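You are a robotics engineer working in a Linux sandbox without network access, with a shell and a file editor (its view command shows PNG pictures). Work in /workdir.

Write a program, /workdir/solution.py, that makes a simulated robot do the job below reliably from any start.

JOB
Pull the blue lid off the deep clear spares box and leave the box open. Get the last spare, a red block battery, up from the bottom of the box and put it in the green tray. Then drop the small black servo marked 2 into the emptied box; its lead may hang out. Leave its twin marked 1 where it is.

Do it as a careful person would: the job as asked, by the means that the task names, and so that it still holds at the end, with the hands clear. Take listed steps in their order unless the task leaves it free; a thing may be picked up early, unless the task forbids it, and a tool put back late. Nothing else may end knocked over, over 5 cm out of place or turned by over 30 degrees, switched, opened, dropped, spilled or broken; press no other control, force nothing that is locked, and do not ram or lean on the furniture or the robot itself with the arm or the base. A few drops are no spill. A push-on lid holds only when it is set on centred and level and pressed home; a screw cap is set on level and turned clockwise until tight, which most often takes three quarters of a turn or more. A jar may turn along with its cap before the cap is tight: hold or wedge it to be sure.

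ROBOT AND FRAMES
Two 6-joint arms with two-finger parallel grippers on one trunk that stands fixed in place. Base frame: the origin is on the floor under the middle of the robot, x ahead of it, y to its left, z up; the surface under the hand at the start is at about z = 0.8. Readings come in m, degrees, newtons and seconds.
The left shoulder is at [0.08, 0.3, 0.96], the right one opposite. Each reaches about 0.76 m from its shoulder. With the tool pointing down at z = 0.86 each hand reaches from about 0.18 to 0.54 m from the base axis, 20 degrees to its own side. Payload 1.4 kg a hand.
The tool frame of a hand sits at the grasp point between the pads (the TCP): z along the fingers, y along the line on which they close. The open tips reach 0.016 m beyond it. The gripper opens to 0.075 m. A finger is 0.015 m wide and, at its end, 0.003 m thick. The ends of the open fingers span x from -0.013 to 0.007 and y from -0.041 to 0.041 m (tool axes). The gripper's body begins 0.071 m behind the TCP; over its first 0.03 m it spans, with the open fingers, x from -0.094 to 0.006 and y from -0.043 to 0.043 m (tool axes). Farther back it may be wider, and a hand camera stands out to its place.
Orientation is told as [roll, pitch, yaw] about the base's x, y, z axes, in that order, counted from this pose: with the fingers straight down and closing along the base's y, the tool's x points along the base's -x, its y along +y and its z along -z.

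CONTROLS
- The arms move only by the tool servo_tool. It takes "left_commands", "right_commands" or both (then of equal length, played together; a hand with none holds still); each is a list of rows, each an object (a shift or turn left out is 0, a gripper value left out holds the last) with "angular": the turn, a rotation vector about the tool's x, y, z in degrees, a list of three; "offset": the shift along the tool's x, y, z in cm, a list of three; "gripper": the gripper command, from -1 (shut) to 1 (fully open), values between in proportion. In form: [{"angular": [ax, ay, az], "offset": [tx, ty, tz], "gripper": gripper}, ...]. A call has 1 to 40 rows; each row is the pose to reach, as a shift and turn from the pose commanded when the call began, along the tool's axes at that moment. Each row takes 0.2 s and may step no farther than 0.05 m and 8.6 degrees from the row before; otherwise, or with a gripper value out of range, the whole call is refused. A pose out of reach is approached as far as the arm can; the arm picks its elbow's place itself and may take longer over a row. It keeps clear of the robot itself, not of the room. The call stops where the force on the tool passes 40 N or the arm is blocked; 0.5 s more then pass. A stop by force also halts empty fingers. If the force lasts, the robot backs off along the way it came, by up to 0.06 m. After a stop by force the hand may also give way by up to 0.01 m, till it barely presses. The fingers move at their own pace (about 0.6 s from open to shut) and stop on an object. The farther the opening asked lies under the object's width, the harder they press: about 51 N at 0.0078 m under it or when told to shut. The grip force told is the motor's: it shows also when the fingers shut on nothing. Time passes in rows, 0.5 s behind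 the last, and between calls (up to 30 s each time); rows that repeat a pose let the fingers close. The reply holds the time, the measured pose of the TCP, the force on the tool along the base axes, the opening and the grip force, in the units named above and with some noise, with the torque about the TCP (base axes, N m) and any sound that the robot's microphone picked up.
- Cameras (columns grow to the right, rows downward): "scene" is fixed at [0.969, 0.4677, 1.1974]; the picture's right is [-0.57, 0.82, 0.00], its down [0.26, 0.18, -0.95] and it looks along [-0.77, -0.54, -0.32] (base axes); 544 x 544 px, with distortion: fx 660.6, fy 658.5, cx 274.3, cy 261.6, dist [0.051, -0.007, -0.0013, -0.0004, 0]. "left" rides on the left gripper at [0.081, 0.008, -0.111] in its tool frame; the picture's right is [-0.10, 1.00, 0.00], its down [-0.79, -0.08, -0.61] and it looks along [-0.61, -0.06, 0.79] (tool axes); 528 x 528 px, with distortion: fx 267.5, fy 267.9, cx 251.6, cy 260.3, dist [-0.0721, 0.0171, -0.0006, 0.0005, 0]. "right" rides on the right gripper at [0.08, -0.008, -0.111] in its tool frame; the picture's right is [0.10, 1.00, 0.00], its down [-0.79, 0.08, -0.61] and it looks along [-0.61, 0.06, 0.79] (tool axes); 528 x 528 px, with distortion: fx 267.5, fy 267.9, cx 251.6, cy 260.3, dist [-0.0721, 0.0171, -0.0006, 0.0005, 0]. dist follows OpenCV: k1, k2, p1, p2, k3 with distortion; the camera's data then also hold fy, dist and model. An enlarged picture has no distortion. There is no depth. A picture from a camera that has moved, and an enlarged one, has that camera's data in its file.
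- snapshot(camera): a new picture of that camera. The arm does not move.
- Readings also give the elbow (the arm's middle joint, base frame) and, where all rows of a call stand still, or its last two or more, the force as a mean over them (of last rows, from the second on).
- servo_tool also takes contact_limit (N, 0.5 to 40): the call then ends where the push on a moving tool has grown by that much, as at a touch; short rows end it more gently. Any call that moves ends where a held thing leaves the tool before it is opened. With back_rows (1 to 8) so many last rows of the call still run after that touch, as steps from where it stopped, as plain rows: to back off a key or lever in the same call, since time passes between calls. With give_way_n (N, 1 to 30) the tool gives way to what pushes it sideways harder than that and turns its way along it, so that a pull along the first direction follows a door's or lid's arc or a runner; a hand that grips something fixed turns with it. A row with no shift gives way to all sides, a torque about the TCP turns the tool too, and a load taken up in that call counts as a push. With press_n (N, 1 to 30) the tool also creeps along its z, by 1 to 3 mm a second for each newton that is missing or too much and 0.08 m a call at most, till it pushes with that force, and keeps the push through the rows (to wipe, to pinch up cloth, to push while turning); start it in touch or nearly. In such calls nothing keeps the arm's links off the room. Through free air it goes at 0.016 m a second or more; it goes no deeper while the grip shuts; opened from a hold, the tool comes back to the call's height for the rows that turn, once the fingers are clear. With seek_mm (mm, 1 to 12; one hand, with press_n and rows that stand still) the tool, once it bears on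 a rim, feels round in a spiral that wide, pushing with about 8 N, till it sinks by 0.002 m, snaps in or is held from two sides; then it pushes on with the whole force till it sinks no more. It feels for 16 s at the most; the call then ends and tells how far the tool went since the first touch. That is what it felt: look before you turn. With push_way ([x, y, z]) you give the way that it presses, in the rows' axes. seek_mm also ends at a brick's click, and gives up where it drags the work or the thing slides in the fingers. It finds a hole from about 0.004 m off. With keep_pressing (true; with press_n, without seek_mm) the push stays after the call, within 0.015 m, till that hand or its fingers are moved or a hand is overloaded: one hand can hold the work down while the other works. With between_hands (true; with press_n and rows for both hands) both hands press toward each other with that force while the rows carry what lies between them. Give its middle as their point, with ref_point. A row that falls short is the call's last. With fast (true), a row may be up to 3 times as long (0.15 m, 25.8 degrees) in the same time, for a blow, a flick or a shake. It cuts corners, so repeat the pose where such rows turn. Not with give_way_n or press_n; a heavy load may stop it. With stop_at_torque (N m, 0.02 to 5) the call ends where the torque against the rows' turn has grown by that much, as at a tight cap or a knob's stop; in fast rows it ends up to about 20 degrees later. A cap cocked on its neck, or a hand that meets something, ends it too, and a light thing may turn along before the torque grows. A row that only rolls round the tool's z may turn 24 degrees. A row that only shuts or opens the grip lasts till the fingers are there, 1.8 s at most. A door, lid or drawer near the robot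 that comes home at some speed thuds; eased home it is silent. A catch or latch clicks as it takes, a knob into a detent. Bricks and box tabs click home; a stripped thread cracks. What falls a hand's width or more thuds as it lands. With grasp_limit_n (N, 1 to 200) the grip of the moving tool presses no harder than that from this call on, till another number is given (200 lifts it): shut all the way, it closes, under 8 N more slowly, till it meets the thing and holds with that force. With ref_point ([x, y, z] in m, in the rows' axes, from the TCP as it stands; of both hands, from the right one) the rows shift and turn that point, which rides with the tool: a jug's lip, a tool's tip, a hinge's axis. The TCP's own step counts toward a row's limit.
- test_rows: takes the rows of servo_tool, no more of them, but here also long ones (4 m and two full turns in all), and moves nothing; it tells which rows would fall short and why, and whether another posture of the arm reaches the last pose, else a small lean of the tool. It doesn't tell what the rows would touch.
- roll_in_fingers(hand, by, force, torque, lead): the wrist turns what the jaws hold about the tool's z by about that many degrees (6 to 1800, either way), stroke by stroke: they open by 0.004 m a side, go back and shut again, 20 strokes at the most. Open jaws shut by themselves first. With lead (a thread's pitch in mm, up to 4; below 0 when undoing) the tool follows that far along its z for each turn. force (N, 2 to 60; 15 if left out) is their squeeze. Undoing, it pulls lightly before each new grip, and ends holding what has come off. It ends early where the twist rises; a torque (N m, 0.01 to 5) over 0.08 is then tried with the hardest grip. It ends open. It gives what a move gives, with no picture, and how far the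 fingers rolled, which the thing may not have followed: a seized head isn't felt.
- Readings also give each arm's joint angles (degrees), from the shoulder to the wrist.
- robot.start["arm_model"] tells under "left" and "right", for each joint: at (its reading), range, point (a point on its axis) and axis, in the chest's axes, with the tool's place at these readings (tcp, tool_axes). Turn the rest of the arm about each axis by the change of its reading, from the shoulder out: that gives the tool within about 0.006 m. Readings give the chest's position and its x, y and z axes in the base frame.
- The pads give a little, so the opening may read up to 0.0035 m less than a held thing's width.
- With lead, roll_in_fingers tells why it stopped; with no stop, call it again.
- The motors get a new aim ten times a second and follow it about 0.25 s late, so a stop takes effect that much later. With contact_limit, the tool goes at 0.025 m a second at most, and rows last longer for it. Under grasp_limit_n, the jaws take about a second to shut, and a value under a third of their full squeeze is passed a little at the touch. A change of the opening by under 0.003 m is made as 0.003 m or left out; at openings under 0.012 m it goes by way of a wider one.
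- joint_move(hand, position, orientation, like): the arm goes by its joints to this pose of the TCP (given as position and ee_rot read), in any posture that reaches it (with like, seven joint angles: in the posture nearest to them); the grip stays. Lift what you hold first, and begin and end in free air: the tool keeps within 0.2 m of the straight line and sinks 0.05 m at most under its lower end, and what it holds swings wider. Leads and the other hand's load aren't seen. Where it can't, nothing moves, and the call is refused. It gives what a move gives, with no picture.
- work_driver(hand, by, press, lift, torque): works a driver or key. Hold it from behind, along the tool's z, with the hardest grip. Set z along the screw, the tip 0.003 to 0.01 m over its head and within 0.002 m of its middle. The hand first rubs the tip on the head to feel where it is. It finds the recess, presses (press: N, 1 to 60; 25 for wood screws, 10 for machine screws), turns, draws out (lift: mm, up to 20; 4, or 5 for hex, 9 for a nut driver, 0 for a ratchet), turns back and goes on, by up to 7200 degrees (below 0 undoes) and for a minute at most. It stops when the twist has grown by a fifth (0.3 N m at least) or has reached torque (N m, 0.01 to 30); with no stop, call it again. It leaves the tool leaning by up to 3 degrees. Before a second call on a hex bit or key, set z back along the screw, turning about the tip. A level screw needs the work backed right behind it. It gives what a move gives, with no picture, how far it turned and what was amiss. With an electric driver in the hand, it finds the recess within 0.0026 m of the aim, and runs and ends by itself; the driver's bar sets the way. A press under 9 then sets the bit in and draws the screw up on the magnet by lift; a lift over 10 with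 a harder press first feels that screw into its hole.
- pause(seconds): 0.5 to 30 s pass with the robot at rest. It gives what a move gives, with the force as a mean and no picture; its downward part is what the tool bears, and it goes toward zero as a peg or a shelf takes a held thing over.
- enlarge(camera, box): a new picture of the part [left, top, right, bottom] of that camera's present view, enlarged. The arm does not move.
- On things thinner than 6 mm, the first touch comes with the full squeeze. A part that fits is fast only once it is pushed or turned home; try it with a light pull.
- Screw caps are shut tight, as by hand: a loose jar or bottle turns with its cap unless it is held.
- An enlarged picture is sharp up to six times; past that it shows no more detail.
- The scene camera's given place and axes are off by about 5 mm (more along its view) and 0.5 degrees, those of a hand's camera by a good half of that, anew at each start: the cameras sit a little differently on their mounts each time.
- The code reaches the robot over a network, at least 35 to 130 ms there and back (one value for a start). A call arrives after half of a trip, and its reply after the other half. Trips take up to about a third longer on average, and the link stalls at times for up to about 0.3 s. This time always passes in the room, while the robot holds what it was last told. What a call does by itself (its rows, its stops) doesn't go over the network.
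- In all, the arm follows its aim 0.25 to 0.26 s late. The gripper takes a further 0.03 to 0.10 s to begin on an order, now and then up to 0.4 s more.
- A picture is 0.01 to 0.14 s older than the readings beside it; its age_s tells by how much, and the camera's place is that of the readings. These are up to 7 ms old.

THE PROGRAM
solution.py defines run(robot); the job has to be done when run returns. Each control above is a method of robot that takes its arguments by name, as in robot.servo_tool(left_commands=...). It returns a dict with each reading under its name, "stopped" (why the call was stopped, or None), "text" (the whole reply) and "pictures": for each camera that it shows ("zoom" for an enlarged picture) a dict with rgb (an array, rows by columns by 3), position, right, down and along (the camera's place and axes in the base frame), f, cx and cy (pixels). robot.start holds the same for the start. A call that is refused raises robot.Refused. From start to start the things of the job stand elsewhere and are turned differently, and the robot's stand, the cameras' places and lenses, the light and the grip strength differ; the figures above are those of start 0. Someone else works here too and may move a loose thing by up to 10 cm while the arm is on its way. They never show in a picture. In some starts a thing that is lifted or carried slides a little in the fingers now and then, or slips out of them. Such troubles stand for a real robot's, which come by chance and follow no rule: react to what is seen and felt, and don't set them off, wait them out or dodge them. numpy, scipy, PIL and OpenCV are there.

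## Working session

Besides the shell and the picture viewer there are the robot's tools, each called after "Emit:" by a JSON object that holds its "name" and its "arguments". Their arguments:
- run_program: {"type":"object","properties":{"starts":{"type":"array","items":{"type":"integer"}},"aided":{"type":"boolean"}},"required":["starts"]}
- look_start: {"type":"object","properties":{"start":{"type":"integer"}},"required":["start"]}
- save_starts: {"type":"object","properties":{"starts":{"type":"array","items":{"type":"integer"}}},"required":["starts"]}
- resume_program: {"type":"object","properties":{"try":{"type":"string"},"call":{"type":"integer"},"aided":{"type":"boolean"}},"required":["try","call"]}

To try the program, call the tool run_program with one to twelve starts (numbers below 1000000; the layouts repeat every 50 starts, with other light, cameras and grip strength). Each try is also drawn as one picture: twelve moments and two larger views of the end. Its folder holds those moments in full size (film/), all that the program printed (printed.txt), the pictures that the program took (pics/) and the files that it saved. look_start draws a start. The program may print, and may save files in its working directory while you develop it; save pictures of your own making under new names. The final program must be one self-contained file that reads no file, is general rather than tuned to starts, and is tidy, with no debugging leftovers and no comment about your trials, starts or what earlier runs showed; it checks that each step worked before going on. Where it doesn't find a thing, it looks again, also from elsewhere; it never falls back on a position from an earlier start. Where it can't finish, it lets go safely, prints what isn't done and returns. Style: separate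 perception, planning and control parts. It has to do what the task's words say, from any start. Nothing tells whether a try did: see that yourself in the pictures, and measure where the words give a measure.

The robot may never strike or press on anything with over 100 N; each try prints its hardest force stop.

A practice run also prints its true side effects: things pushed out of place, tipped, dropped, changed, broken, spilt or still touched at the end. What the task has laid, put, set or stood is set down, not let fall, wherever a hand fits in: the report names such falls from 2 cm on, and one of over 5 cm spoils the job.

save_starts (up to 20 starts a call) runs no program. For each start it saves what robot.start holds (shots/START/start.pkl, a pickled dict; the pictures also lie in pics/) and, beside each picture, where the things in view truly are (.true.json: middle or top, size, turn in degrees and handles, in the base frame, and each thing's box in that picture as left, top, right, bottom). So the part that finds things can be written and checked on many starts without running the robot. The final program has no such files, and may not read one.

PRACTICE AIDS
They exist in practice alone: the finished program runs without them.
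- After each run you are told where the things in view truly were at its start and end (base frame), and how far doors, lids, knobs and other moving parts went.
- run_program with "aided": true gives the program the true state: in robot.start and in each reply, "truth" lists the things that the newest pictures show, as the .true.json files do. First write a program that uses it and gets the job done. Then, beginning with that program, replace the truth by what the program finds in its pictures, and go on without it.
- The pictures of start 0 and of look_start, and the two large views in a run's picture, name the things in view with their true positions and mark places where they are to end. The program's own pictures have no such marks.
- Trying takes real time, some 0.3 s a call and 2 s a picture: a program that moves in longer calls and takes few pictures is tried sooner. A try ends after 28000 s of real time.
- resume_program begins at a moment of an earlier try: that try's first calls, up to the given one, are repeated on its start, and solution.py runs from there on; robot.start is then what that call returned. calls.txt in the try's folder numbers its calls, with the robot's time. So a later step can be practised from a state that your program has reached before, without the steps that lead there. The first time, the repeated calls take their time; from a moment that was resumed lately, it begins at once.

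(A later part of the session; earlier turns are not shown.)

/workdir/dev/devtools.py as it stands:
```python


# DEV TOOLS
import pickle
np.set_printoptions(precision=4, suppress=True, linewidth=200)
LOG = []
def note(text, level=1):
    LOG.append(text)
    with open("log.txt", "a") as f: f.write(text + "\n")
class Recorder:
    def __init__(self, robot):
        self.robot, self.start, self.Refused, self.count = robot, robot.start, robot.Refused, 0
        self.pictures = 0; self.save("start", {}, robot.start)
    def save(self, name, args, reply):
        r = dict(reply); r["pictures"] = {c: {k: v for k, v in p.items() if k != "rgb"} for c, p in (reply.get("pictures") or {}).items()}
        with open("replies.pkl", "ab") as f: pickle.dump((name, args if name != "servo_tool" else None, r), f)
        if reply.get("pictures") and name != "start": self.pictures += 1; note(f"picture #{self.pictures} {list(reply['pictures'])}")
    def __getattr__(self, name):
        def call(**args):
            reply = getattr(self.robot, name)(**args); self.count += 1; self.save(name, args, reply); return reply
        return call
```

```bash
cd /workdir && wc -l src/*.py && cat build.sh && cat src/1_geometry.py
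```

```text
  299 src/1_geometry.py
  575 src/2_perception.py
  255 src/3_planning.py
  208 src/4_control.py
  317 src/5_job.py
 1654 total
#!/bin/bash
# build.sh dev [job file] | final
cd /workdir
if [ "$1" = final ]; then cat src/1_*.py src/2_*.py src/3_*.py src/4_*.py src/5_*.py | grep -v '# DEV' > solution.py
else cat src/1_*.py dev/devtools.py src/2_*.py src/3_*.py src/4_*.py ${2:-src/5_job.py} > solution.py; fi
python3 -m py_compile solution.py && wc -l solution.py
"""Open the spares box, put its battery in the tray and put servo 2 in the box.

The parts, in order: geometry, perception, planning, control, the job.
Lengths are in metres and angles in degrees, in the base frame unless a note says otherwise.
A pose is a pair (position, axes); the place of a thing is (x, y, z, yaw, pitch, roll).
"""
import copy
from contextlib import suppress
from dataclasses import dataclass, replace
from functools import partial
from itertools import product

import cv2
import numpy as np
from scipy import ndimage
from scipy.optimize import least_squares
from scipy.spatial.transform import Rotation

# ======================================================================================
# Geometry
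# ======================================================================================

HANDS = ("left", "right")
TABLE = 0.8
UP = np.array([0.0, 0.0, 1.0])
FINGERS_DOWN = np.diag([-1.0, 1.0, -1.0])
FULL_OPENING = 0.075
JOINTS = [0, 1, 3, 4, 5, 6]  # the entries of a joint reading that move


def turn(axis, angle):
    """Rotation matrices about a base axis, for one angle or an array of them."""
    i, j = {"x": (1, 2), "y": (2, 0), "z": (0, 1)}[axis]
    angle = np.radians(angle)
    matrix = np.zeros(np.shape(angle) + (3, 3))
    matrix[..., 3 - i - j, 3 - i - j] = 1
    matrix[..., i, i] = matrix[..., j, j] = np.cos(angle)
    matrix[..., j, i] = np.sin(angle)
    matrix[..., i, j] = -np.sin(angle)
    return matrix


def attitude(heading, tilt, roll=0.0):
    """Tool axes for fingers that lean from straight down toward a heading, then roll."""
    return turn("z", heading) @ turn("y", -np.asarray(tilt)) @ FINGERS_DOWN @ turn("z", roll)


def rotate(axes, vector):
    return np.einsum("...ij,...j->...i", axes, vector)


def inverse(axes):
    return np.swapaxes(axes, -1, -2)


def rotation_vector(axes):
    return Rotation.from_matrix(axes).as_rotvec(degrees=True)


def from_rotation_vector(vector):
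    return Rotation.from_rotvec(vector, degrees=True).as_matrix()


def norm(vectors):
    return np.linalg.norm(vectors, axis=-1)


def bearing(vector):
    return np.degrees(np.arctan2(vector[..., 1], vector[..., 0]))


def wrap(angle, period=360):
    return (angle + period / 2) % period - period / 2


def combinations(*ranges):
    """Every combination of the given values, as one flat array for each range."""
    return [a.ravel() for a in np.meshgrid(*[np.asarray(r, float) for r in ranges], indexing="ij")]


def shifted(pose, shift):
    return pose[0] + shift, pose[1]


def straight_path(start, end, steps):
    """Evenly spaced poses from just after one pose up to another."""
    share = np.arange(1, steps + 1)[:, None] / steps
    swing = rotation_vector(start[1].T @ end[1])
    return start[0] + share * (end[0] - start[0]), start[1] @ from_rotation_vector(share * swing)


def subdivided(corners, parts):
    """Points along a closed line, so many to each of its sides."""
    share = (np.arange(parts)[:, None] + 0.5) / parts
    sides = np.roll(corners, -1, axis=0) - corners
    return (corners[:, None] + share * sides[:, None]).reshape(-1, corners.shape[1])


def ring(half, radius, z, steps=8):
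    """Points round a rectangle with rounded corners."""
    points = []
    for quarter, side in enumerate([(1, 1), (-1, 1), (-1, -1), (1, -1)]):
        angle = np.linspace(0, np.pi / 2, steps) + quarter * np.pi / 2
        centre = (np.asarray(half) - radius) * side
        points.append(centre + radius * np.c_[np.cos(angle), np.sin(angle)])
    return np.c_[np.vstack(points), np.full(4 * steps, z)]


@dataclass(frozen=True)
class Shape:
    """A block or an open vessel with rounded corners, its long side along its own x."""

    half: tuple  # half length and half width at the top
    radius: float
    height: float
    taper: float = 0.0  # how much the half sizes shrink toward the bottom
    bevel: float = 0.0  # radius of the top edge
    wall: float = 0.0  # wall thickness of a vessel; none for a block
    floor: float = 0.0

    def hull(self):
        half = np.array(self.half)
        rings = [ring(half - self.taper, self.radius, 0.0)]
        for angle in np.radians([0, 30, 60, 90] if self.bevel else [0]):
            inset = self.bevel * (1 - np.cos(angle))
            z = self.height - self.bevel * (1 - np.sin(angle))
            rings.append(ring(half - inset, self.radius - inset, z))
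        return np.vstack(rings)

    def skin(self):
        """Points all round the bottom and the top edge."""
        edge = subdivided(ring(self.half, self.radius, 0.0, 3), 3)
        return np.vstack([edge, edge + self.height * UP])

    def beside(self, points):
        """Signed distance of points from the side wall, seen from above."""
        depth = np.clip(1 - points[..., 2] / self.height, 0, 1)
        over = np.abs(points[..., :2]) - self.half + self.radius + self.taper * depth[..., None]
        return norm(np.maximum(over, 0)) + np.minimum(over.max(-1), 0) - self.radius

    def distance(self, points):
        side, above = self.beside(points), points[..., 2] - self.height
        gap = np.abs(side + self.wall / 2) - self.wall / 2 if self.wall else side
        gap = np.where((gap > 0) & (above > 0), np.hypot(gap, above), np.maximum(gap, above))
        return np.where(side < 0, np.minimum(gap, points[..., 2] - self.floor), gap)


class Body:
    """A shape at a place."""

    def __init__(self, shape, place):
        self.shape, self.place = shape, np.array(place, float)
        self.position, self.yaw = self.place[:3], self.place[3]
        self.axes = turn("z", place[3]) @ turn("y", place[4]) @ turn("x", place[5])
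        self.middle = self.to_base([0, 0, shape.height / 2])

    def upright(self):
        """The body set level, with its middle and its lowest point where they are."""
        lowest = self.to_base(self.shape.skin())[:, 2].min()
        return Body(self.shape, [*self.middle[:2], max(lowest, TABLE), self.yaw, 0, 0])

    def to_base(self, points):
        return self.position + np.asarray(points, float) @ self.axes.T

    def to_own(self, points):
        return (np.asarray(points, float) - self.position) @ self.axes

    def pose_to_base(self, pose):
        return self.to_base(pose[0]), self.axes @ pose[1]

    def pose_to_own(self, pose):
        return self.to_own(pose[0]), self.axes.T @ pose[1]

    def beside(self, points):
        return self.shape.beside(self.to_own(points))

    def distance(self, points):
        return self.shape.distance(self.to_own(points))


BOX = Shape((0.081, 0.045), 0.026, 0.061, taper=0.008, wall=0.005, floor=0.004)
LID = Shape((0.085, 0.049), 0.030, 0.017, bevel=0.003)
LID_SEAT = 0.051  # height of the lid's lower edge on the shut box
LID_RECESS = 0.010  # height of the lid's sunken middle over its lower edge
LID_RIM = 0.006  # how far the raised rim lies inside the lid's edge
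TRAY = Shape((0.075, 0.050), 0.008, 0.0215, taper=0.002, wall=0.006, floor=0.003)
BATTERY_SHAPES = [Shape((0.013, 0.0088), 0.002, 0.046),  # upright, flat and on edge
                  Shape((0.023, 0.013), 0.001, 0.0175), Shape((0.023, 0.0088), 0.001, 0.026)]
SERVO = Shape((0.0113, 0.012), 0.001, 0.012)  # x runs along its label, toward the teal end
ROBOT_BAR = Body(Shape((0.15, 0.4), 0.001, 0.11), (0, 0, TABLE, 0, 0, 0))

PAD = np.array([0.0, 0.0, 0.006])  # the middle between the ends of the pads, in tool axes
FINGERTIP = np.array([0.005, 0.0, 0.014])  # between the corners that reach lowest
CAMERA_HOUSING = np.array([0.087, 0.008, -0.122])  # of the left hand; the right one mirrors it


def finger_points(opening):
    """Points on the outside of both fingers, in tool axes."""
    points = []
    for z in (0.016, 0.008, 0.0, -0.012, -0.024, -0.036, -0.05):
        front = -0.005 - 0.93 * (0.016 - z)
        thickness = np.interp(z, (-0.05, -0.012, 0.016), (0.027, 0.0075, 0.0028))
        for x, share in ((0.007, 0), (0.007, 1), (front / 2, 0.8), (front, 0), (front, 0.5)):
            points += [(x, side * (opening / 2 + share * thickness), z) for side in (-1, 1)]
    return np.array(points)


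def camera_points(hand):
    centre = CAMERA_HOUSING * [1, 1 if hand == "left" else -1, 1]
    corners = np.array(combinations(*[(-0.011, 0, 0.011)] * 3)).T @ turn("y", -37.6).T
    stalk = np.linspace([0.0, 0.0, -0.12], centre, 5)
    return np.vstack([centre + corners, stalk])


def hand_points(hand, opening):
    """Points on the outside of a whole hand up to its wrist, in tool axes."""
    body = np.array(combinations((-0.097, -0.045, 0.007), (-0.045, 0, 0.045), (-0.052, -0.09))).T
    wrist = np.array(combinations((-0.08, -0.01), (-0.035, 0.035), (-0.14, -0.2))).T
    return np.vstack([finger_points(opening), body, wrist, camera_points(hand)])


def carried(pose, points):
    """Points given in tool axes, in the base frame, for one pose or an array of poses."""
    return np.asarray(pose[0])[..., None, :] + points @ inverse(pose[1])


class Kinematics:
    """One arm: a turret, three pitch joints in one plane, and a two-joint wrist."""

    def __init__(self, start, hand):
        model = start["arm_model"][hand]
        at = np.array(model["at"], float)[JOINTS]
        point = np.array(model["point"], float)[JOINTS] + start["chest position"]
        roll_axis = np.array(model["axis"][6], float)
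        tcp = np.array(model["tcp"], float) + start["chest position"]
        axes = Rotation.from_matrix(np.array(model["tool_axes"]).T).as_matrix()
        cross = point[5] + roll_axis * ((point[4] - point[5]) @ roll_axis)
        self.side = 1 if hand == "left" else -1  # the right arm's joints mirror the left's
        self.limits = np.array(model["range"], float)[JOINTS]
        self.base = point[0] * [1, 1, 0]
        self.cross = axes.T @ (cross - tcp)  # where the wrist's two axes meet, in tool axes
        plane = ((np.vstack([point[1:4], cross]) - self.base) @ turn("z", -self.side * at[0]))[:, [2, 0]]
        links = np.diff(plane, axis=0)
        self.shoulder, self.lengths = plane[0], norm(links)
        self.zero = wrap(bearing(links) - np.cumsum(at[1:4]))
        self.straight_elbow = self.zero[0] - self.zero[1]

    def forward(self, joints):
        joints = np.asarray(joints, float)
        pitch = np.cumsum(joints[..., 1:4], axis=-1)
        slope = np.radians(pitch + self.zero)
        height = self.shoulder[0] + np.cos(slope) @ self.lengths
        reach = self.shoulder[1] + np.sin(slope) @ self.lengths
        turret = turn("z", -self.side * joints[..., 0])
        wrist = turn("x", self.side * (joints[..., 4] - 90)) @ turn("z", self.side * joints[..., 5])
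        axes = turret @ turn("y", pitch[..., 2] - 180) @ wrist @ FINGERS_DOWN
        cross = self.base + rotate(turret, np.stack([reach, 0 * reach, height], axis=-1))
        return cross - axes @ self.cross, axes

    def solve(self, pose):
        """Joint angles with the elbow up; out of reach, the elbow reads straighter than straight."""
        position, axes = pose
        cross = position + axes @ self.cross - self.base
        heading = bearing(cross)
        wrist = turn("z", -heading) @ axes @ FINGERS_DOWN
        pitch = 180 + np.degrees(np.arctan2(wrist[..., 0, 2], wrist[..., 2, 2]))
        sway = -np.degrees(np.arcsin(np.clip(wrist[..., 1, 2], -1, 1)))
        roll = np.degrees(np.arctan2(wrist[..., 1, 0], wrist[..., 1, 1]))
        upper, fore, last = self.lengths
        slope = np.radians(pitch + self.zero[2])
        rise = cross[..., 2] - self.shoulder[0] - last * np.cos(slope)
        reach = norm(cross[..., :2]) - self.shoulder[1] - last * np.sin(slope)
        cosine = (rise ** 2 + reach ** 2 - upper ** 2 - fore ** 2) / (2 * upper * fore)
        bend = np.arccos(np.clip(cosine, -1, 1))
        lean = np.arctan2(reach, rise) - np.arctan2(fore * np.sin(bend), upper + fore * np.cos(bend))
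        shoulder = np.degrees(lean) - self.zero[0]
        elbow = np.degrees(bend - np.sqrt(2 * np.maximum(cosine - 1, 0))) + self.straight_elbow
        return np.stack([-self.side * heading, wrap(shoulder), elbow, wrap(pitch - shoulder - elbow),
                         90 + self.side * sway, self.side * roll], axis=-1)

    def reach(self, pose):
        """Like solve, but where the arm is too short the tool leans outward until it gets there."""
        position, axes = pose
        plane, lean = turn("z", bearing(position - self.base)), np.zeros(np.shape(position)[:-1])
        while True:
            joints = self.solve((position, plane @ turn("y", -lean) @ inverse(plane) @ axes))
            short = (joints[..., 2] < self.straight_elbow + 8) & (lean < 40)
            if not short.any():
                return joints
            lean = lean + 0.25 * short

    def fit(self, joints, pose):
        """The joint angles that agree best with a joint reading and a finer pose reading."""
        positions, axes = self.forward(joints + np.vstack([np.zeros(6), 0.01 * np.eye(6)]))
        miss = np.c_[(positions - pose[0]) / 0.0001, rotation_vector(axes @ pose[1].T) / 0.15]
        slopes = np.vstack([(miss[1:] - miss[0]).T / 0.01, np.eye(6) / 0.15])
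        return joints - np.linalg.lstsq(slopes, np.r_[miss[0], np.zeros(6)], rcond=None)[0]
```

```bash
cd /workdir && sed -n 1,420p src/2_perception.py
```

```text
# ======================================================================================
# Perception
# ======================================================================================

WOOD = np.array([163.0, 148.0, 125.0])  # the table's colour in a balanced picture
HAND_FOCUS = 267.0  # misfits are told in pixels of a hand camera
JOINT_SLACK = np.full(6, 0.25)  # what a joint's reading error changes from posture to posture
STEADY, MOVED, MISSED = "steady", "moved", "missed"


class Belief:
    """A joint Gaussian estimate of named groups of unknowns."""

    def __init__(self):
        self.mean, self.covariance, self.index = np.zeros(0), np.zeros((0, 0)), {}

    def __getitem__(self, name):
        return self.mean[self.index[name]]

    def spread(self, name):
        return np.sqrt(np.diag(self.covariance)[self.index[name]])

    def reset(self, name, mean, covariance):
        if name not in self.index:
            self.index[name] = len(self.mean) + np.arange(len(mean))
            self.mean = np.pad(self.mean, (0, len(mean)))
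            self.covariance = np.pad(self.covariance, (0, len(mean)))
        i = self.index[name]
        self.mean[i] = mean
        self.covariance[i, :] = self.covariance[:, i] = 0
        self.covariance[np.ix_(i, i)] = covariance

    def loosen(self, name, spread, keep=1.0):
        i = self.index[name]
        self.mean[i] *= keep
        self.covariance[i, :] *= keep
        self.covariance[:, i] *= keep
        self.covariance[i, i] += np.square(spread)

    def update(self, names, residuals):
        """Takes in residuals in pixels, a function of the named groups; outliers weigh little.

        Returns the residuals that remain and how many variances the estimate had to move.
        """
        i = np.concatenate([self.index[name] for name in names])
        cuts = np.cumsum([len(self.index[name]) for name in names])[:-1]
        prior = self.covariance[np.ix_(i, i)] + 1e-14 * np.eye(len(i))
        root, unit, shift = np.linalg.cholesky(prior), np.eye(len(i)), np.zeros(len(i))

        def misses(at):
            return residuals(*np.split(self.mean[i] + root @ at, cuts))

        for scale in (30, 8, 3, 1.2, 0.8, 0.8, 0.8):
            miss = misses(shift)
            slopes = np.array([misses(shift + 1e-3 * step) - miss for step in unit]).T / 1e-3
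            weight = min(1, 14 / len(miss)) * 5 / scale / (1 + (miss / scale) ** 2)
            information = slopes.T @ (slopes * weight[:, None]) + unit
            shift = shift - np.linalg.solve(information, slopes.T @ (weight * miss) + shift)
        miss, gain = misses(shift), self.covariance[:, i] @ np.linalg.inv(prior)
        self.mean = self.mean + gain @ root @ shift
        self.covariance += gain @ (root @ np.linalg.inv(information) @ root.T - prior) @ gain.T
        return miss, float(shift @ shift)


def sample(image, pixels):
    return ndimage.map_coordinates(image, [pixels[..., 1], pixels[..., 0]], order=1, mode="nearest")


def pinhole(pose, points):
    """Where points lie on the unit image plane of a camera."""
    seen = (np.asarray(points, float) - pose[0]) @ pose[1]
    return seen[..., :2] / np.maximum(seen[..., 2:], 0.005)


def outside_hull(corners, points):
    """Signed distance of flat points from the convex hull of some corners."""
    hull = corners[cv2.convexHull(corners.astype(np.float32), returnPoints=False).ravel()]
    sides = np.roll(hull, -1, axis=0) - hull
    normals = sides[:, ::-1] * [1, -1] / np.maximum(norm(sides), 1e-12)[:, None]
    return (points @ normals.T - np.sum(hull * normals, axis=1)).max(axis=1)


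class View:
    """A picture, its lens, and its camera's pose as a function of some unknowns."""

    def __init__(self, picture, gains, unknowns, place_camera):
        self.rgb = np.clip(picture["rgb"] * gains, 0, 255).astype(np.float32)
        self.size = np.array(self.rgb.shape[1::-1])
        self.focus = np.array([picture["f"], picture.get("fy", picture["f"])])
        self.centre = np.array([picture["cx"], picture["cy"]])
        self.bend = np.zeros(5) if picture.get("dist") is None else np.array(picture["dist"], float)
        self.unknowns, self.place_camera = unknowns, place_camera
        self.pose = None

    def aim(self, belief):
        self.pose = self.place_camera(*[belief[name] for name in self.unknowns])
        return self

    def project(self, points, pose=None):
        x, y = np.moveaxis(np.clip(pinhole(pose or self.pose, points), -2, 2), -1, 0)
        k1, k2, p1, p2, _ = self.bend
        r2 = x * x + y * y
        radial = 1 + k1 * r2 + k2 * r2 * r2
        bent = np.stack([x * radial + 2 * p1 * x * y + p2 * (r2 + 2 * x * x),
                         y * radial + p1 * (r2 + 2 * y * y) + 2 * p2 * x * y], axis=-1)
        return bent * self.focus + self.centre

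    def unbend(self, pixels):
        flat = ((np.asarray(pixels, float) - self.centre) / self.focus).reshape(-1, 1, 2)
        return cv2.undistortPointsIter(flat, np.eye(3), self.bend, None, None, (3, 20, 1e-9))[:, 0]

    def on_level(self, pixels, z):
        """Where the rays through some pixels meet a level plane."""
        rays = np.insert(self.unbend(pixels), 2, 1, axis=1) @ self.pose[1].T
        return self.pose[0] + rays * (z - self.pose[0][2]) / np.minimum(rays[:, 2:], -0.02)

    def holds(self, pixels, border=1):
        return np.all((pixels >= border) & (pixels <= self.size - 1 - border), axis=-1)

    def smooth(self, sigma=0.8):
        return cv2.GaussianBlur(self.rgb, (0, 0), sigma)

    def colours(self):
        """Hue in degrees, saturation from 0 to 1 and value from 0 to 255."""
        return np.moveaxis(cv2.cvtColor(self.smooth(), cv2.COLOR_RGB2HSV), -1, 0)


def told_pose(picture):
    axes = np.array([picture["right"], picture["down"], picture["along"]], float).T
    return np.array(picture["position"], float), Rotation.from_matrix(axes).as_matrix()


def white_balance(picture):
    """Gains that give the table its usual colour in this camera."""
    view = View(picture, 1.0, [], None)
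    table = np.array(combinations(np.arange(0.33, 0.62, 0.01), np.arange(-0.5, 0.5, 0.01), [TABLE])).T
    pixels = view.project(table, told_pose(picture))
    column, row = pixels[view.holds(pixels)].round().astype(int).T
    red, green, blue = colours = view.smooth(1.5)[row, column].T
    wooden = (red > 1.08 * blue) & (red < 2.2 * blue) & (red > 0.95 * green) & (green > 50)
    return WOOD / np.median(colours[:, wooden], axis=1) if wooden.sum() > 100 else np.ones(3)


def camera_seat(picture, hand):
    """A hand camera's pose in tool axes, corrected by where it sees the open fingertips."""
    side = 1 if hand == "left" else -1
    along, right = np.array([-0.6091, -0.0596 * side, 0.7908]), np.array([-0.0975 * side, 0.9952, 0])
    axes = Rotation.from_matrix(np.c_[right, np.cross(along, right), along]).as_matrix()
    position = np.array([0.080, 0.0077 * side, -0.1118])
    view = View(picture, 1.0, [], None)
    brightness = cv2.GaussianBlur(np.log(view.rgb.max(axis=2) + 15), (0, 0), 0.7)
    slope = [cv2.Sobel(brightness, cv2.CV_32F, *order) / 8 for order in ((1, 0), (0, 1))]
    profile = np.array([[0.007, 0.0075, -0.014], [0.007, 0.0028, 0.013], [0.007, 0, 0.013],
                        [-0.0035, 0, 0.013], [-0.0345, 0, -0.014]]) + [0, FULL_OPENING / 2, 0]
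    fingers = {sign: profile * [1, sign, 1] for sign in (-1, 1)}
    tips = np.array([finger[2] for finger in fingers.values()])
    for span, step in ((20, 1.0), (2, 0.2), (0.6, 0.1)):
        shifts = np.array(combinations(*[np.arange(-span, span + step / 2, step)] * 2)).T
        seen = []
        for sign, finger in fingers.items():
            corners, score = view.project(finger, (position, axes)), 0
            for a, b in zip(corners[:-1], corners[1:]):
                count = int(np.ceil(norm(b - a)))
                pixels = a + (b - a) * (np.arange(count)[:, None] + 0.5) / count + shifts[:, None]
                outward = sign * (b - a)[::-1] * [-1, 1] / count
                rise = sum(sample(part, pixels) * share for part, share in zip(slope, outward))
                score = score + np.tanh(rise / 0.3).sum(axis=1)
            seen.append(corners[2] + shifts[np.argmax(score)])
        position = least_squares(lambda at: (view.project(tips, (at, axes)) - seen).ravel(),
                                 position, x_scale=0.001).x
    return position, axes


def patches(mask, least):
    """The connected parts of a mask with at least so many pixels, the largest first."""
    _, labels, stats, _ = cv2.connectedComponentsWithStats(mask.astype(np.uint8))
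    order = 1 + np.argsort(-stats[1:, cv2.CC_STAT_AREA])
    return [labels == i for i in order if stats[i, cv2.CC_STAT_AREA] >= least]


def steepest_fall(strength, pixels, outward):
    """Where an image falls off within one outward step either way of each pixel, and by how much."""
    steps = np.linspace(-1, 1, 17)
    profile = sample(strength, pixels[:, None] + steps[:, None] * outward[:, None])
    fall = np.maximum(-np.diff(profile), 0) ** 3
    shift = fall @ (steps[1:] + steps[:-1]) / 2 / np.maximum(fall.sum(axis=1), 1e-12)
    return pixels + shift[:, None] * outward, profile[:, :8].max(axis=1) - profile[:, -1]


def outward_normals(line):
    """Unit normals of a closed flat line, away from its inside."""
    along = np.roll(line, -1, axis=0) - np.roll(line, 1, axis=0)
    normals = along[:, ::-1] * [1, -1] / np.maximum(norm(along), 1e-12)[:, None]
    return normals * np.sign(np.sum(normals * (line - line.mean(axis=0))))


def edge_near(view, body, line, reach, strength):
    """Like steepest_fall, for a level line in a body's frame and a reach in metres."""
    pixels = view.project(body.to_base(line))
    outside = line + reach * np.insert(outward_normals(line[:, :2]), 2, 0, axis=1)
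    return steepest_fall(strength, pixels, view.project(body.to_base(outside)) - pixels)


@dataclass
class Outline:
    pixels: np.ndarray
    yaw: float = None  # which way the thing points, where its looks tell that


def despeckled(mask):
    return cv2.morphologyEx(np.uint8(mask), cv2.MORPH_OPEN, np.ones((3, 3))) > 0


def filled(patch):
    """The convex hull of a patch."""
    patch = np.uint8(patch)
    return cv2.fillConvexPoly(patch, cv2.convexHull(cv2.findNonZero(patch)), 1) > 0


def hue_patches(view, low, high):
    hue, sat, value = view.colours()
    return patches(despeckled((hue > low) & (hue < high) & (sat > 0.28) & (value > 18)), 1500)[:3]


def patch_outlines(view, found, channels):
    """Outlines of patches that stand out in a mix of channels, but for where something black may hide them."""
    _, sat, value = view.colours()
    strength, hidden = view.rgb @ np.float32(channels), np.float32((value < 80) & (sat < 0.24))
    outlines = []
    for patch in found:
        line = max(cv2.findContours(np.uint8(patch), cv2.RETR_EXTERNAL, cv2.CHAIN_APPROX_NONE)[0], key=len)[:, 0]
        line = ndimage.gaussian_filter1d(line.astype(float), 2.0, axis=0, mode="wrap")
        line, outward = line[::3], 4 * outward_normals(line)[::3]
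        free = view.holds(line + outward) & (sample(hidden, line + outward) < 0.5)
        if free.sum() >= 15:
            outlines.append(Outline(steepest_fall(strength, line, outward)[0][free]))
    return outlines


def lid_outlines(view):
    return patch_outlines(view, hue_patches(view, 200, 240), (-1, 0, 1))


def tray_outlines(view):
    return patch_outlines(view, hue_patches(view, 100, 176), (-1, 1, 0))


def battery_outlines(view):
    """Convex outlines round red patches and the paler red beside them, as seen through the box."""
    red, green, blue = np.moveaxis(np.log(view.smooth(1.2) + 8), -1, 0)
    redness = red - green - 0.45 * (green - blue)
    reddish, hulls = despeckled(redness > 0.11), []
    for patch in patches(despeckled(redness > 0.3), 120)[:4]:
        if not any(hull[patch].any() for hull in hulls):
            patch = ndimage.binary_propagation(patch, mask=reddish)
            near = ndimage.distance_transform_edt(~patch) < 0.3 * np.sqrt(patch.sum())
            hulls.append(filled(ndimage.binary_propagation(near & reddish, mask=reddish)))
    return patch_outlines(view, hulls, (1, -1, 0))


def red_spots(view):
    return [view.on_level(outline.pixels, TABLE + 0.02).mean(axis=0) for outline in battery_outlines(view)]


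BOX_RIM = ring(BOX.half, BOX.radius, BOX.height - 0.002)


def box_outlines(view):
    """The rim of the clear box, inside which the table looks paler than around it."""
    red, green, blue = np.moveaxis(view.smooth(0.7) + 8, -1, 0)
    paleness = np.log(blue / red)
    plain = np.float32((paleness < 0.15) & (paleness > -0.7) & (green < 1.15 * red) & (green > 55))
    corner, cell = np.array([0.15, -0.55]), 0.002
    spots = np.insert(np.moveaxis(np.indices((300, 550)), 0, -1) * cell + corner, 2, TABLE + BOX_RIM[0, 2], axis=-1)
    pixels = view.project(spots)
    usable = ndimage.binary_erosion(view.holds(pixels) & (sample(plain, pixels) > 0.99), iterations=2)
    slope = np.stack(np.gradient(cv2.GaussianBlur(sample(paleness, pixels), (0, 0), 1.0)), axis=-1)
    slope = np.float32(slope / np.hypot(norm(slope), 0.012)[..., None] * usable[..., None])
    rim, reach, best = subdivided(ring(BOX.half, BOX.radius, BOX_RIM[0, 2], 2), 12), 48, (0.0, None)
    rim -= np.insert(outward_normals(rim[:, :2]), 2, 0, axis=1) * BOX.beside(rim)[:, None]
    for yaw in range(0, 180, 4):
        line = (rim @ turn("z", yaw).T)[:, :2]
        template = np.zeros((2 * reach + 1, 2 * reach + 1, 2), np.float32)
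        np.add.at(template, tuple(np.round(line / cell + reach).astype(int).T), -outward_normals(line) / len(line))
        scores = cv2.matchTemplate(slope, template, cv2.TM_CCORR)
        middle = (np.array(np.unravel_index(np.argmax(scores), scores.shape)) + reach) * cell + corner
        best = max(best, (scores.max(), [*middle, TABLE, yaw, 0, 0]), key=lambda entry: entry[0])
    note(f"box score {best[0]:.2f}")  # DEV
    if best[0] < 0.33:
        return []
    edge, fall = edge_near(view, Body(BOX, best[1]), rim, 0.005, paleness)
    sure = view.holds(edge, 4) & (fall > 0.04) & (sample(cv2.erode(plain, np.ones((7, 7))), edge) > 0.99)
    return [Outline(edge[sure], best[1][3])] if sure.sum() >= 15 else []


# A servo's label in the servo's frame; its first part is a white field with the number.
LABEL_HALF, LABEL_MIDDLE, NUMBER_FIELD = (0.0109, 0.0049), np.array([0.0003, 0.0015, SERVO.height]), 0.008
LABEL = ring(LABEL_HALF, 0.0, 0.0, 1) + LABEL_MIDDLE
NUMBER_STROKES = {  # in millimetres from the middle of the field
    1: [[(-2.0, 2.1), (0.25, 3.1), (0.25, -3.0)], [(-2.0, -3.1), (2.1, -3.1)]],
    2: [[(-1.9, 1.6), (-1.5, 2.6), (-0.1, 3.05), (1.3, 2.6), (1.7, 1.45), (1.2, 0.3), (-0.7, -1.3),
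         (-2.0, -3.0), (2.2, -3.0)]],
}


def teal_patches(view):
    """The pixels of each patch that may be the teal part of a label."""
    hue, sat, value = view.colours()
    mask = cv2.morphologyEx(np.uint8((hue > 160) & (hue < 204) & (sat > 0.17) & (value > 35)),
                            cv2.MORPH_CLOSE, np.ones((3, 3)))
    found = []
    for patch in patches(mask, 8)[:20]:
        pixels = np.argwhere(patch)[:, ::-1]
        middle, sides, _ = cv2.minAreaRect(np.float32(view.on_level(pixels, TABLE + SERVO.height)[:, :2]))
        if 0.003 < min(sides) and 0.007 < max(sides) < 0.03 and middle[0] < 0.9:
            found.append(pixels)
    return found


def teal_spots(view):
    return [view.on_level(pixels, TABLE + SERVO.height).mean(axis=0) for pixels in teal_patches(view)]


def parallelogram(pixels):
    """The middle and the two half sides of the smallest parallelogram round some pixels."""
    corners = cv2.convexHull(np.float32(pixels))[:, 0]
    normals = turn("z", np.arange(0, 180, 1.0))[:, :2, 0]
    low, high = (normals @ corners.T).min(axis=1) - 0.3, (normals @ corners.T).max(axis=1) + 0.3
    sine = np.abs(normals @ (normals[:, ::-1] * [1, -1]).T)
    pair = list(np.unravel_index(np.argmin(np.outer(high - low, high - low) / (sine + 1e-9)), sine.shape))
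    frame = np.linalg.inv(normals[pair])
    return frame @ (high + low)[pair] / 2, (frame * (high - low)[pair] / 2).T


def read_number(image, to_pixels):
    """How well the white field of a label matches each number."""
    down, right = np.indices((57, 47)) - np.array([28, 23])[:, None, None]
    field = np.stack([right, -down], axis=-1) * 0.0002 + [NUMBER_FIELD / 2 - LABEL_HALF[0], 0]
    field, scores = sample(image, to_pixels(field)), {}
    for number, strokes in NUMBER_STROKES.items():
        drawing = np.full((43, 33), 255, np.uint8)
        lines = [np.int32(np.round(np.array(stroke) * [5, -5] + [16, 21])) for stroke in strokes]
        cv2.polylines(drawing, lines, False, 0, 6)
        template = cv2.GaussianBlur(np.float32(drawing), (0, 0), 1.5)
        scores[number] = float(cv2.matchTemplate(field, template, cv2.TM_CCOEFF_NORMED).max())
    return scores


def label_maps(pixels):
    """The four ways in which a label can lie on a teal patch, as maps from label to picture."""
    middle, (first, second) = parallelogram(pixels)
    second = second * -np.sign(np.linalg.det([first, second]))
    teal_middle, teal_half = np.array([NUMBER_FIELD / 2, 0]), np.array(LABEL_HALF) - [NUMBER_FIELD / 2, 0]
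    for sides in ([first, second], [second, -first], [-first, -second], [-second, first]):
        yield partial(lambda frame, points: middle + (points - teal_middle) / teal_half @ frame, np.array(sides))


def label_outlines(view, number):
    """The outline of the servo label that bears a number."""
    red, green, blue = np.moveaxis(view.smooth(1.0), -1, 0)
    line, outlines = subdivided(LABEL - LABEL_MIDDLE, 14)[:, :2], []
    for pixels in teal_patches(view):
        scores, to_pixels = max([(read_number(green, to_pixels), to_pixels) for to_pixels in label_maps(pixels)],
                                key=lambda reading: max(reading[0].values()))
        note(f"label {pixels.mean(0).round()} {scores[1]:.2f} {scores[2]:.2f}")  # DEV
        if scores[number] < max(0.65, scores[3 - number] + 0.15):
            continue
        guess = to_pixels(line), to_pixels(line + 0.0012 * outward_normals(line)) - to_pixels(line)
        edge = np.where(line[:, :1] < NUMBER_FIELD - LABEL_HALF[0],
                        steepest_fall(blue, *guess)[0], steepest_fall(green + blue - 2 * red, *guess)[0])
        start, end = view.on_level(to_pixels(np.array([[0, 0], [0.01, 0]])), TABLE + SERVO.height)
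        if view.holds(edge, 4).all():
            outlines.append(Outline(edge, bearing(end - start)))
    return outlines


def case_patches(view, near):
    """Black patches about as big as a servo's case, within reach of a spot."""
    hue, sat, value = view.colours()
    wood = np.median(value[(hue > 24) & (hue < 52) & (sat > 0.11)]) if np.any((hue > 24) & (hue < 52) & (sat > 0.11)) else 160
    case = ((value < 0.55 * wood) & (sat < 0.4)) | ((hue > 160) & (hue < 204) & (sat > 0.17))
    millimetre = 0.001 * view.focus[0] / norm(near - view.pose[0])
    for operation, size in ((cv2.MORPH_CLOSE, 3.5), (cv2.MORPH_OPEN, 7.0)):
        disc = cv2.getStructuringElement(cv2.MORPH_ELLIPSE, (2 * int(size * millimetre / 2) + 1,) * 2)
        case = cv2.morphologyEx(np.uint8(case), operation, disc)
    found = []
    for patch in patches(case, 130 * millimetre ** 2):
        pixels = np.argwhere(patch)[:, ::-1]
        spot = view.on_level(pixels.mean(axis=0), TABLE + 0.01)[0]
        if patch.sum() < 1400 * millimetre ** 2 and view.holds(pixels).all() and norm((spot - near)[:2]) < 0.12:
            found.append((filled(patch), spot))
    return found


class Posture:
    """A way in which a thing may rest, with the points whose outline shows in pictures."""

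    def __init__(self, shape, rise=0.0, rise_spread=0.0003, lean_spread=0.1, marks=None, roughness=1.0):
        self.shape, self.base, self.roughness = shape, TABLE + rise, roughness
        self.marks = shape.hull() if marks is None else marks
        self.spread = np.array([0.05, 0.05, rise_spread, 40, lean_spread, lean_spread])


LID_SHUT = Posture(LID, LID_SEAT)
LID_LYING = Posture(LID)
LID_ASKEW = Posture(LID, 0.035, 0.025, 20.0)
BOX_STANDING = Posture(BOX, marks=BOX_RIM)
SERVO_LYING = Posture(SERVO, marks=LABEL)
SERVO_ASKEW = Posture(SERVO, 0.004, 0.008, 20.0, LABEL)
SERVO_TUMBLED = [Posture(shape, 0.001, 0.002, roughness=3.0) for shape in SERVO_CASES]


class World:
    """What is known of the things on the table and of the errors in the robot's readings."""

    OUTLINES = {"lid": lid_outlines, "tray": tray_outlines, "box": box_outlines, "battery": battery_outlines,
                "servo": partial(label_outlines, number=2), "twin": partial(label_outlines, number=1)}
    CLUES = {"battery": red_spots, "servo": teal_spots}
```

```bash
cd /workdir && sed -n 421,900p src/2_perception.py
```

```text
    def __init__(self, start, kinematics):
        pictures = start["pictures"]
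        self.kinematics = kinematics
        self.gains = {camera: white_balance(picture) for camera, picture in pictures.items()}
        self.seats = {hand: camera_seat(pictures[hand], hand) for hand in kinematics}
        self.postures = {"lid": [LID_SHUT], "tray": [Posture(TRAY)], "box": [BOX_STANDING],
                         "battery": [Posture(shape, 0.003, 0.0015) for shape in BATTERY_SHAPES],
                         "servo": [SERVO_LYING, SERVO_ASKEW], "twin": [SERVO_LYING]}
        self.known, self.hints, self.looked_from, self.wide_views = {}, {}, {}, []
        self.belief = Belief()
        self.belief.reset("scene", np.zeros(6), np.diag(np.square([0.005] * 3 + [0.5] * 3)))
        sag = np.array([0, 3, -4, 4, 0, 0])
        for hand in kinematics:
            errors = np.diag(np.square([1, 1, 1.2, 1.2, 2, 4])) + np.outer(sag, sag)
            self.belief.reset(hand, np.zeros(6), errors)
            self.belief.reset(hand + " slack", np.zeros(6), np.diag(JOINT_SLACK ** 2))

    def offsets(self, hand):
        """What has to be added to an arm's joint readings."""
        return self.belief[hand] + self.belief[hand + " slack"]

    def body(self, name):
        body = Body(self.known[name].shape, self.belief[name])
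        return body.upright() if self.known[name] is SERVO_ASKEW else body

    def bodies(self, *left_out):
        return [self.body(name) for name in self.known if name not in left_out]

    def whereabouts(self, name):
        """Where a thing is believed to be or was last let go of, if anywhere."""
        return self.body(name).middle if name in self.known else self.hints.get(name)

    def forget(self, name):
        self.known.pop(name, None)

    def expect(self, name, posture, place):
        """Believes a thing to be about where it has been left."""
        self.known[name] = posture
        spread = np.minimum(posture.spread, [0.008, 0.008, 1, 5, 90, 90])
        self.belief.reset(name, [*place[:2], posture.base, place[3], 0, 0], np.diag(spread ** 2))

    def touched(self, name):
        self.belief.loosen(name, [0.006, 0.006, 0, 4, 0, 0])

    def scene_view(self, picture):
        position, axes = told_pose(picture)

        def place_camera(error):
            return position + error[:3], from_rotation_vector(error[3:]) @ axes

        return View(picture, self.gains["scene"], ["scene"], place_camera).aim(self.belief)

    def hand_view(self, picture, hand, joints):
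        """The view of a picture taken at these joint readings."""
        way = norm(joints - self.looked_from.get(hand, joints))
        keep = np.exp(-way / 60) * (0.9 if way > 0.1 else 1)
        self.belief.loosen(hand + " slack", JOINT_SLACK * np.sqrt(1 - keep ** 2), keep)
        self.looked_from[hand] = joints

        def place_camera(offsets, slack):
            position, axes = self.kinematics[hand].forward(joints + offsets + slack)
            return position + axes @ self.seats[hand][0], axes @ self.seats[hand][1]

        return View(picture, self.gains[hand], [hand, hand + " slack"], place_camera).aim(self.belief)

    def close_ups(self, view, name):
        """The parts of a picture worth enlarging for a small thing, the likeliest first."""
        spots = self.CLUES[name](view.aim(self.belief))
        hint = self.whereabouts(name)
        if hint is not None:
            spots = [hint] + sorted(spots, key=lambda spot: norm(spot - hint))
        taken = []
        for spot in spots:
            pixel = view.project(spot)
            if view.holds(pixel) and all(norm(spot - other) > 0.015 for other in taken) and len(taken) < 4:
                taken.append(spot)
                half = np.clip(0.05 * HAND_FOCUS / norm(spot - view.pose[0]), 44, 130)
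                middle = np.clip(pixel, half, view.size - half)
                yield [*middle - half, *middle + half]

    def sight(self, view, name):
        """Looks for a thing in a view, and tells whether it is where it was believed to be."""
        outlines = self.OUTLINES[name](view.aim(self.belief))
        if name in self.known:
            fits = [self._fit(view, name, self.known[name], copy.deepcopy(self.belief), outline, 0.2)
                    for outline in outlines]
            if self._adopt(name, fits):
                return STEADY
        fits = [self._fit(view, name, posture, belief, outline, 0.55)
                for outline in outlines for posture in self.postures[name]
                for belief in self._guesses(view, name, posture, outline)]
        return MOVED if self._adopt(name, fits) else MISSED

    def _guesses(self, view, name, posture, outline):
        """Beliefs that put a thing roughly where an outline is."""
        spots = view.on_level(outline.pixels, posture.base + posture.marks[:, 2].mean())
        middle, sides, yaw = cv2.minAreaRect(np.float32(spots[:, :2]))
        length, _, height = np.ptp(posture.marks, axis=0)
        if 0.5 * length < max(sides) < 1.5 * length + 2.5 * height:
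            for way in yaw + np.arange(0, 180, 45) if outline.yaw is None else [outline.yaw]:
                belief = copy.deepcopy(self.belief)
                belief.reset(name, [*middle, posture.base, way, 0, 0], np.diag(posture.spread ** 2))
                yield belief

    @staticmethod
    def _fit(view, name, posture, belief, outline, least_share):
        """Fits a thing to an outline; gives a cost, which is infinite for a bad fit."""
        points, names = view.unbend(outline.pixels), view.unknowns + [name]

        def silhouette(*values):
            return pinhole(view.place_camera(*values[:-1]), Body(posture.shape, values[-1]).to_base(posture.marks))

        misses, surprise = belief.update(names, lambda *at: outside_hull(silhouette(*at), points) * HAND_FOCUS)
        misfit = np.percentile(np.abs(misses), 60)
        middle = silhouette(*[belief[group] for group in names]).mean(axis=0)
        share = len(np.unique(bearing(points[np.abs(misses) < 1] - middle) // 22.5)) / 16
        good = misfit < 0.75 and surprise < 45 and share > least_share
        if good or least_share < 0.5: note(f"fit {name} {view.unknowns[0]} n={len(points)} misfit={misfit:.2f} surprise={surprise:.1f} share={share:.2f} h={posture.shape.height} {belief[name].round(4)}")  # DEV
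        doubt = 5 * (posture.spread[4] > 1)
        return (30 * misfit + surprise + doubt - 20 * share if good else np.inf), posture, belief

    def _adopt(self, name, fits):
        cost, posture, belief = min(fits, key=lambda fit: fit[0], default=(np.inf, None, None))
        if np.isfinite(cost):
            self.known[name], self.belief = posture, belief
        return np.isfinite(cost)


class Clutter:
    """A map of where the table has not been seen bare; low things may lie there."""

    CORNER, CELL, CELLS, HEIGHT = np.array([0.1, -0.65]), 0.004, (190, 325), 0.016

    def __init__(self, world):
        cells = np.moveaxis(np.indices(self.CELLS), 0, -1) * self.CELL + self.CORNER
        spots = np.insert(cells, 2, TABLE, axis=-1)
        self.bare = np.zeros(self.CELLS, bool)
        for view in world.wide_views:
            hue, sat, value = view.aim(world.belief).colours()
            wooden = (hue > 24) & (hue < 52) & (sat > 0.11) & (sat < 0.45) & (value > 55)
            pixels, rays = view.project(spots), spots - view.pose[0]
            steep = -rays[..., 2] > 0.35 * norm(rays)
            self.bare |= steep & view.holds(pixels) & (sample(np.float32(wooden), pixels) > 0.9)
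        specks = ~self.bare & ~ndimage.binary_opening(~self.bare, np.ones((1, 2))) \
            & ~ndimage.binary_opening(~self.bare, np.ones((2, 1)))
        self.bare |= specks
        self.room = (ndimage.distance_transform_edt(np.pad(self.bare, 1))[1:-1, 1:-1]
                     - ndimage.distance_transform_edt(~self.bare)) * self.CELL

    def beside(self, points):
        return sample(self.room.T, (points[..., :2] - self.CORNER) / self.CELL)

    def distance(self, points):
        return np.maximum(self.beside(points), points[..., 2] - TABLE - self.HEIGHT)
```

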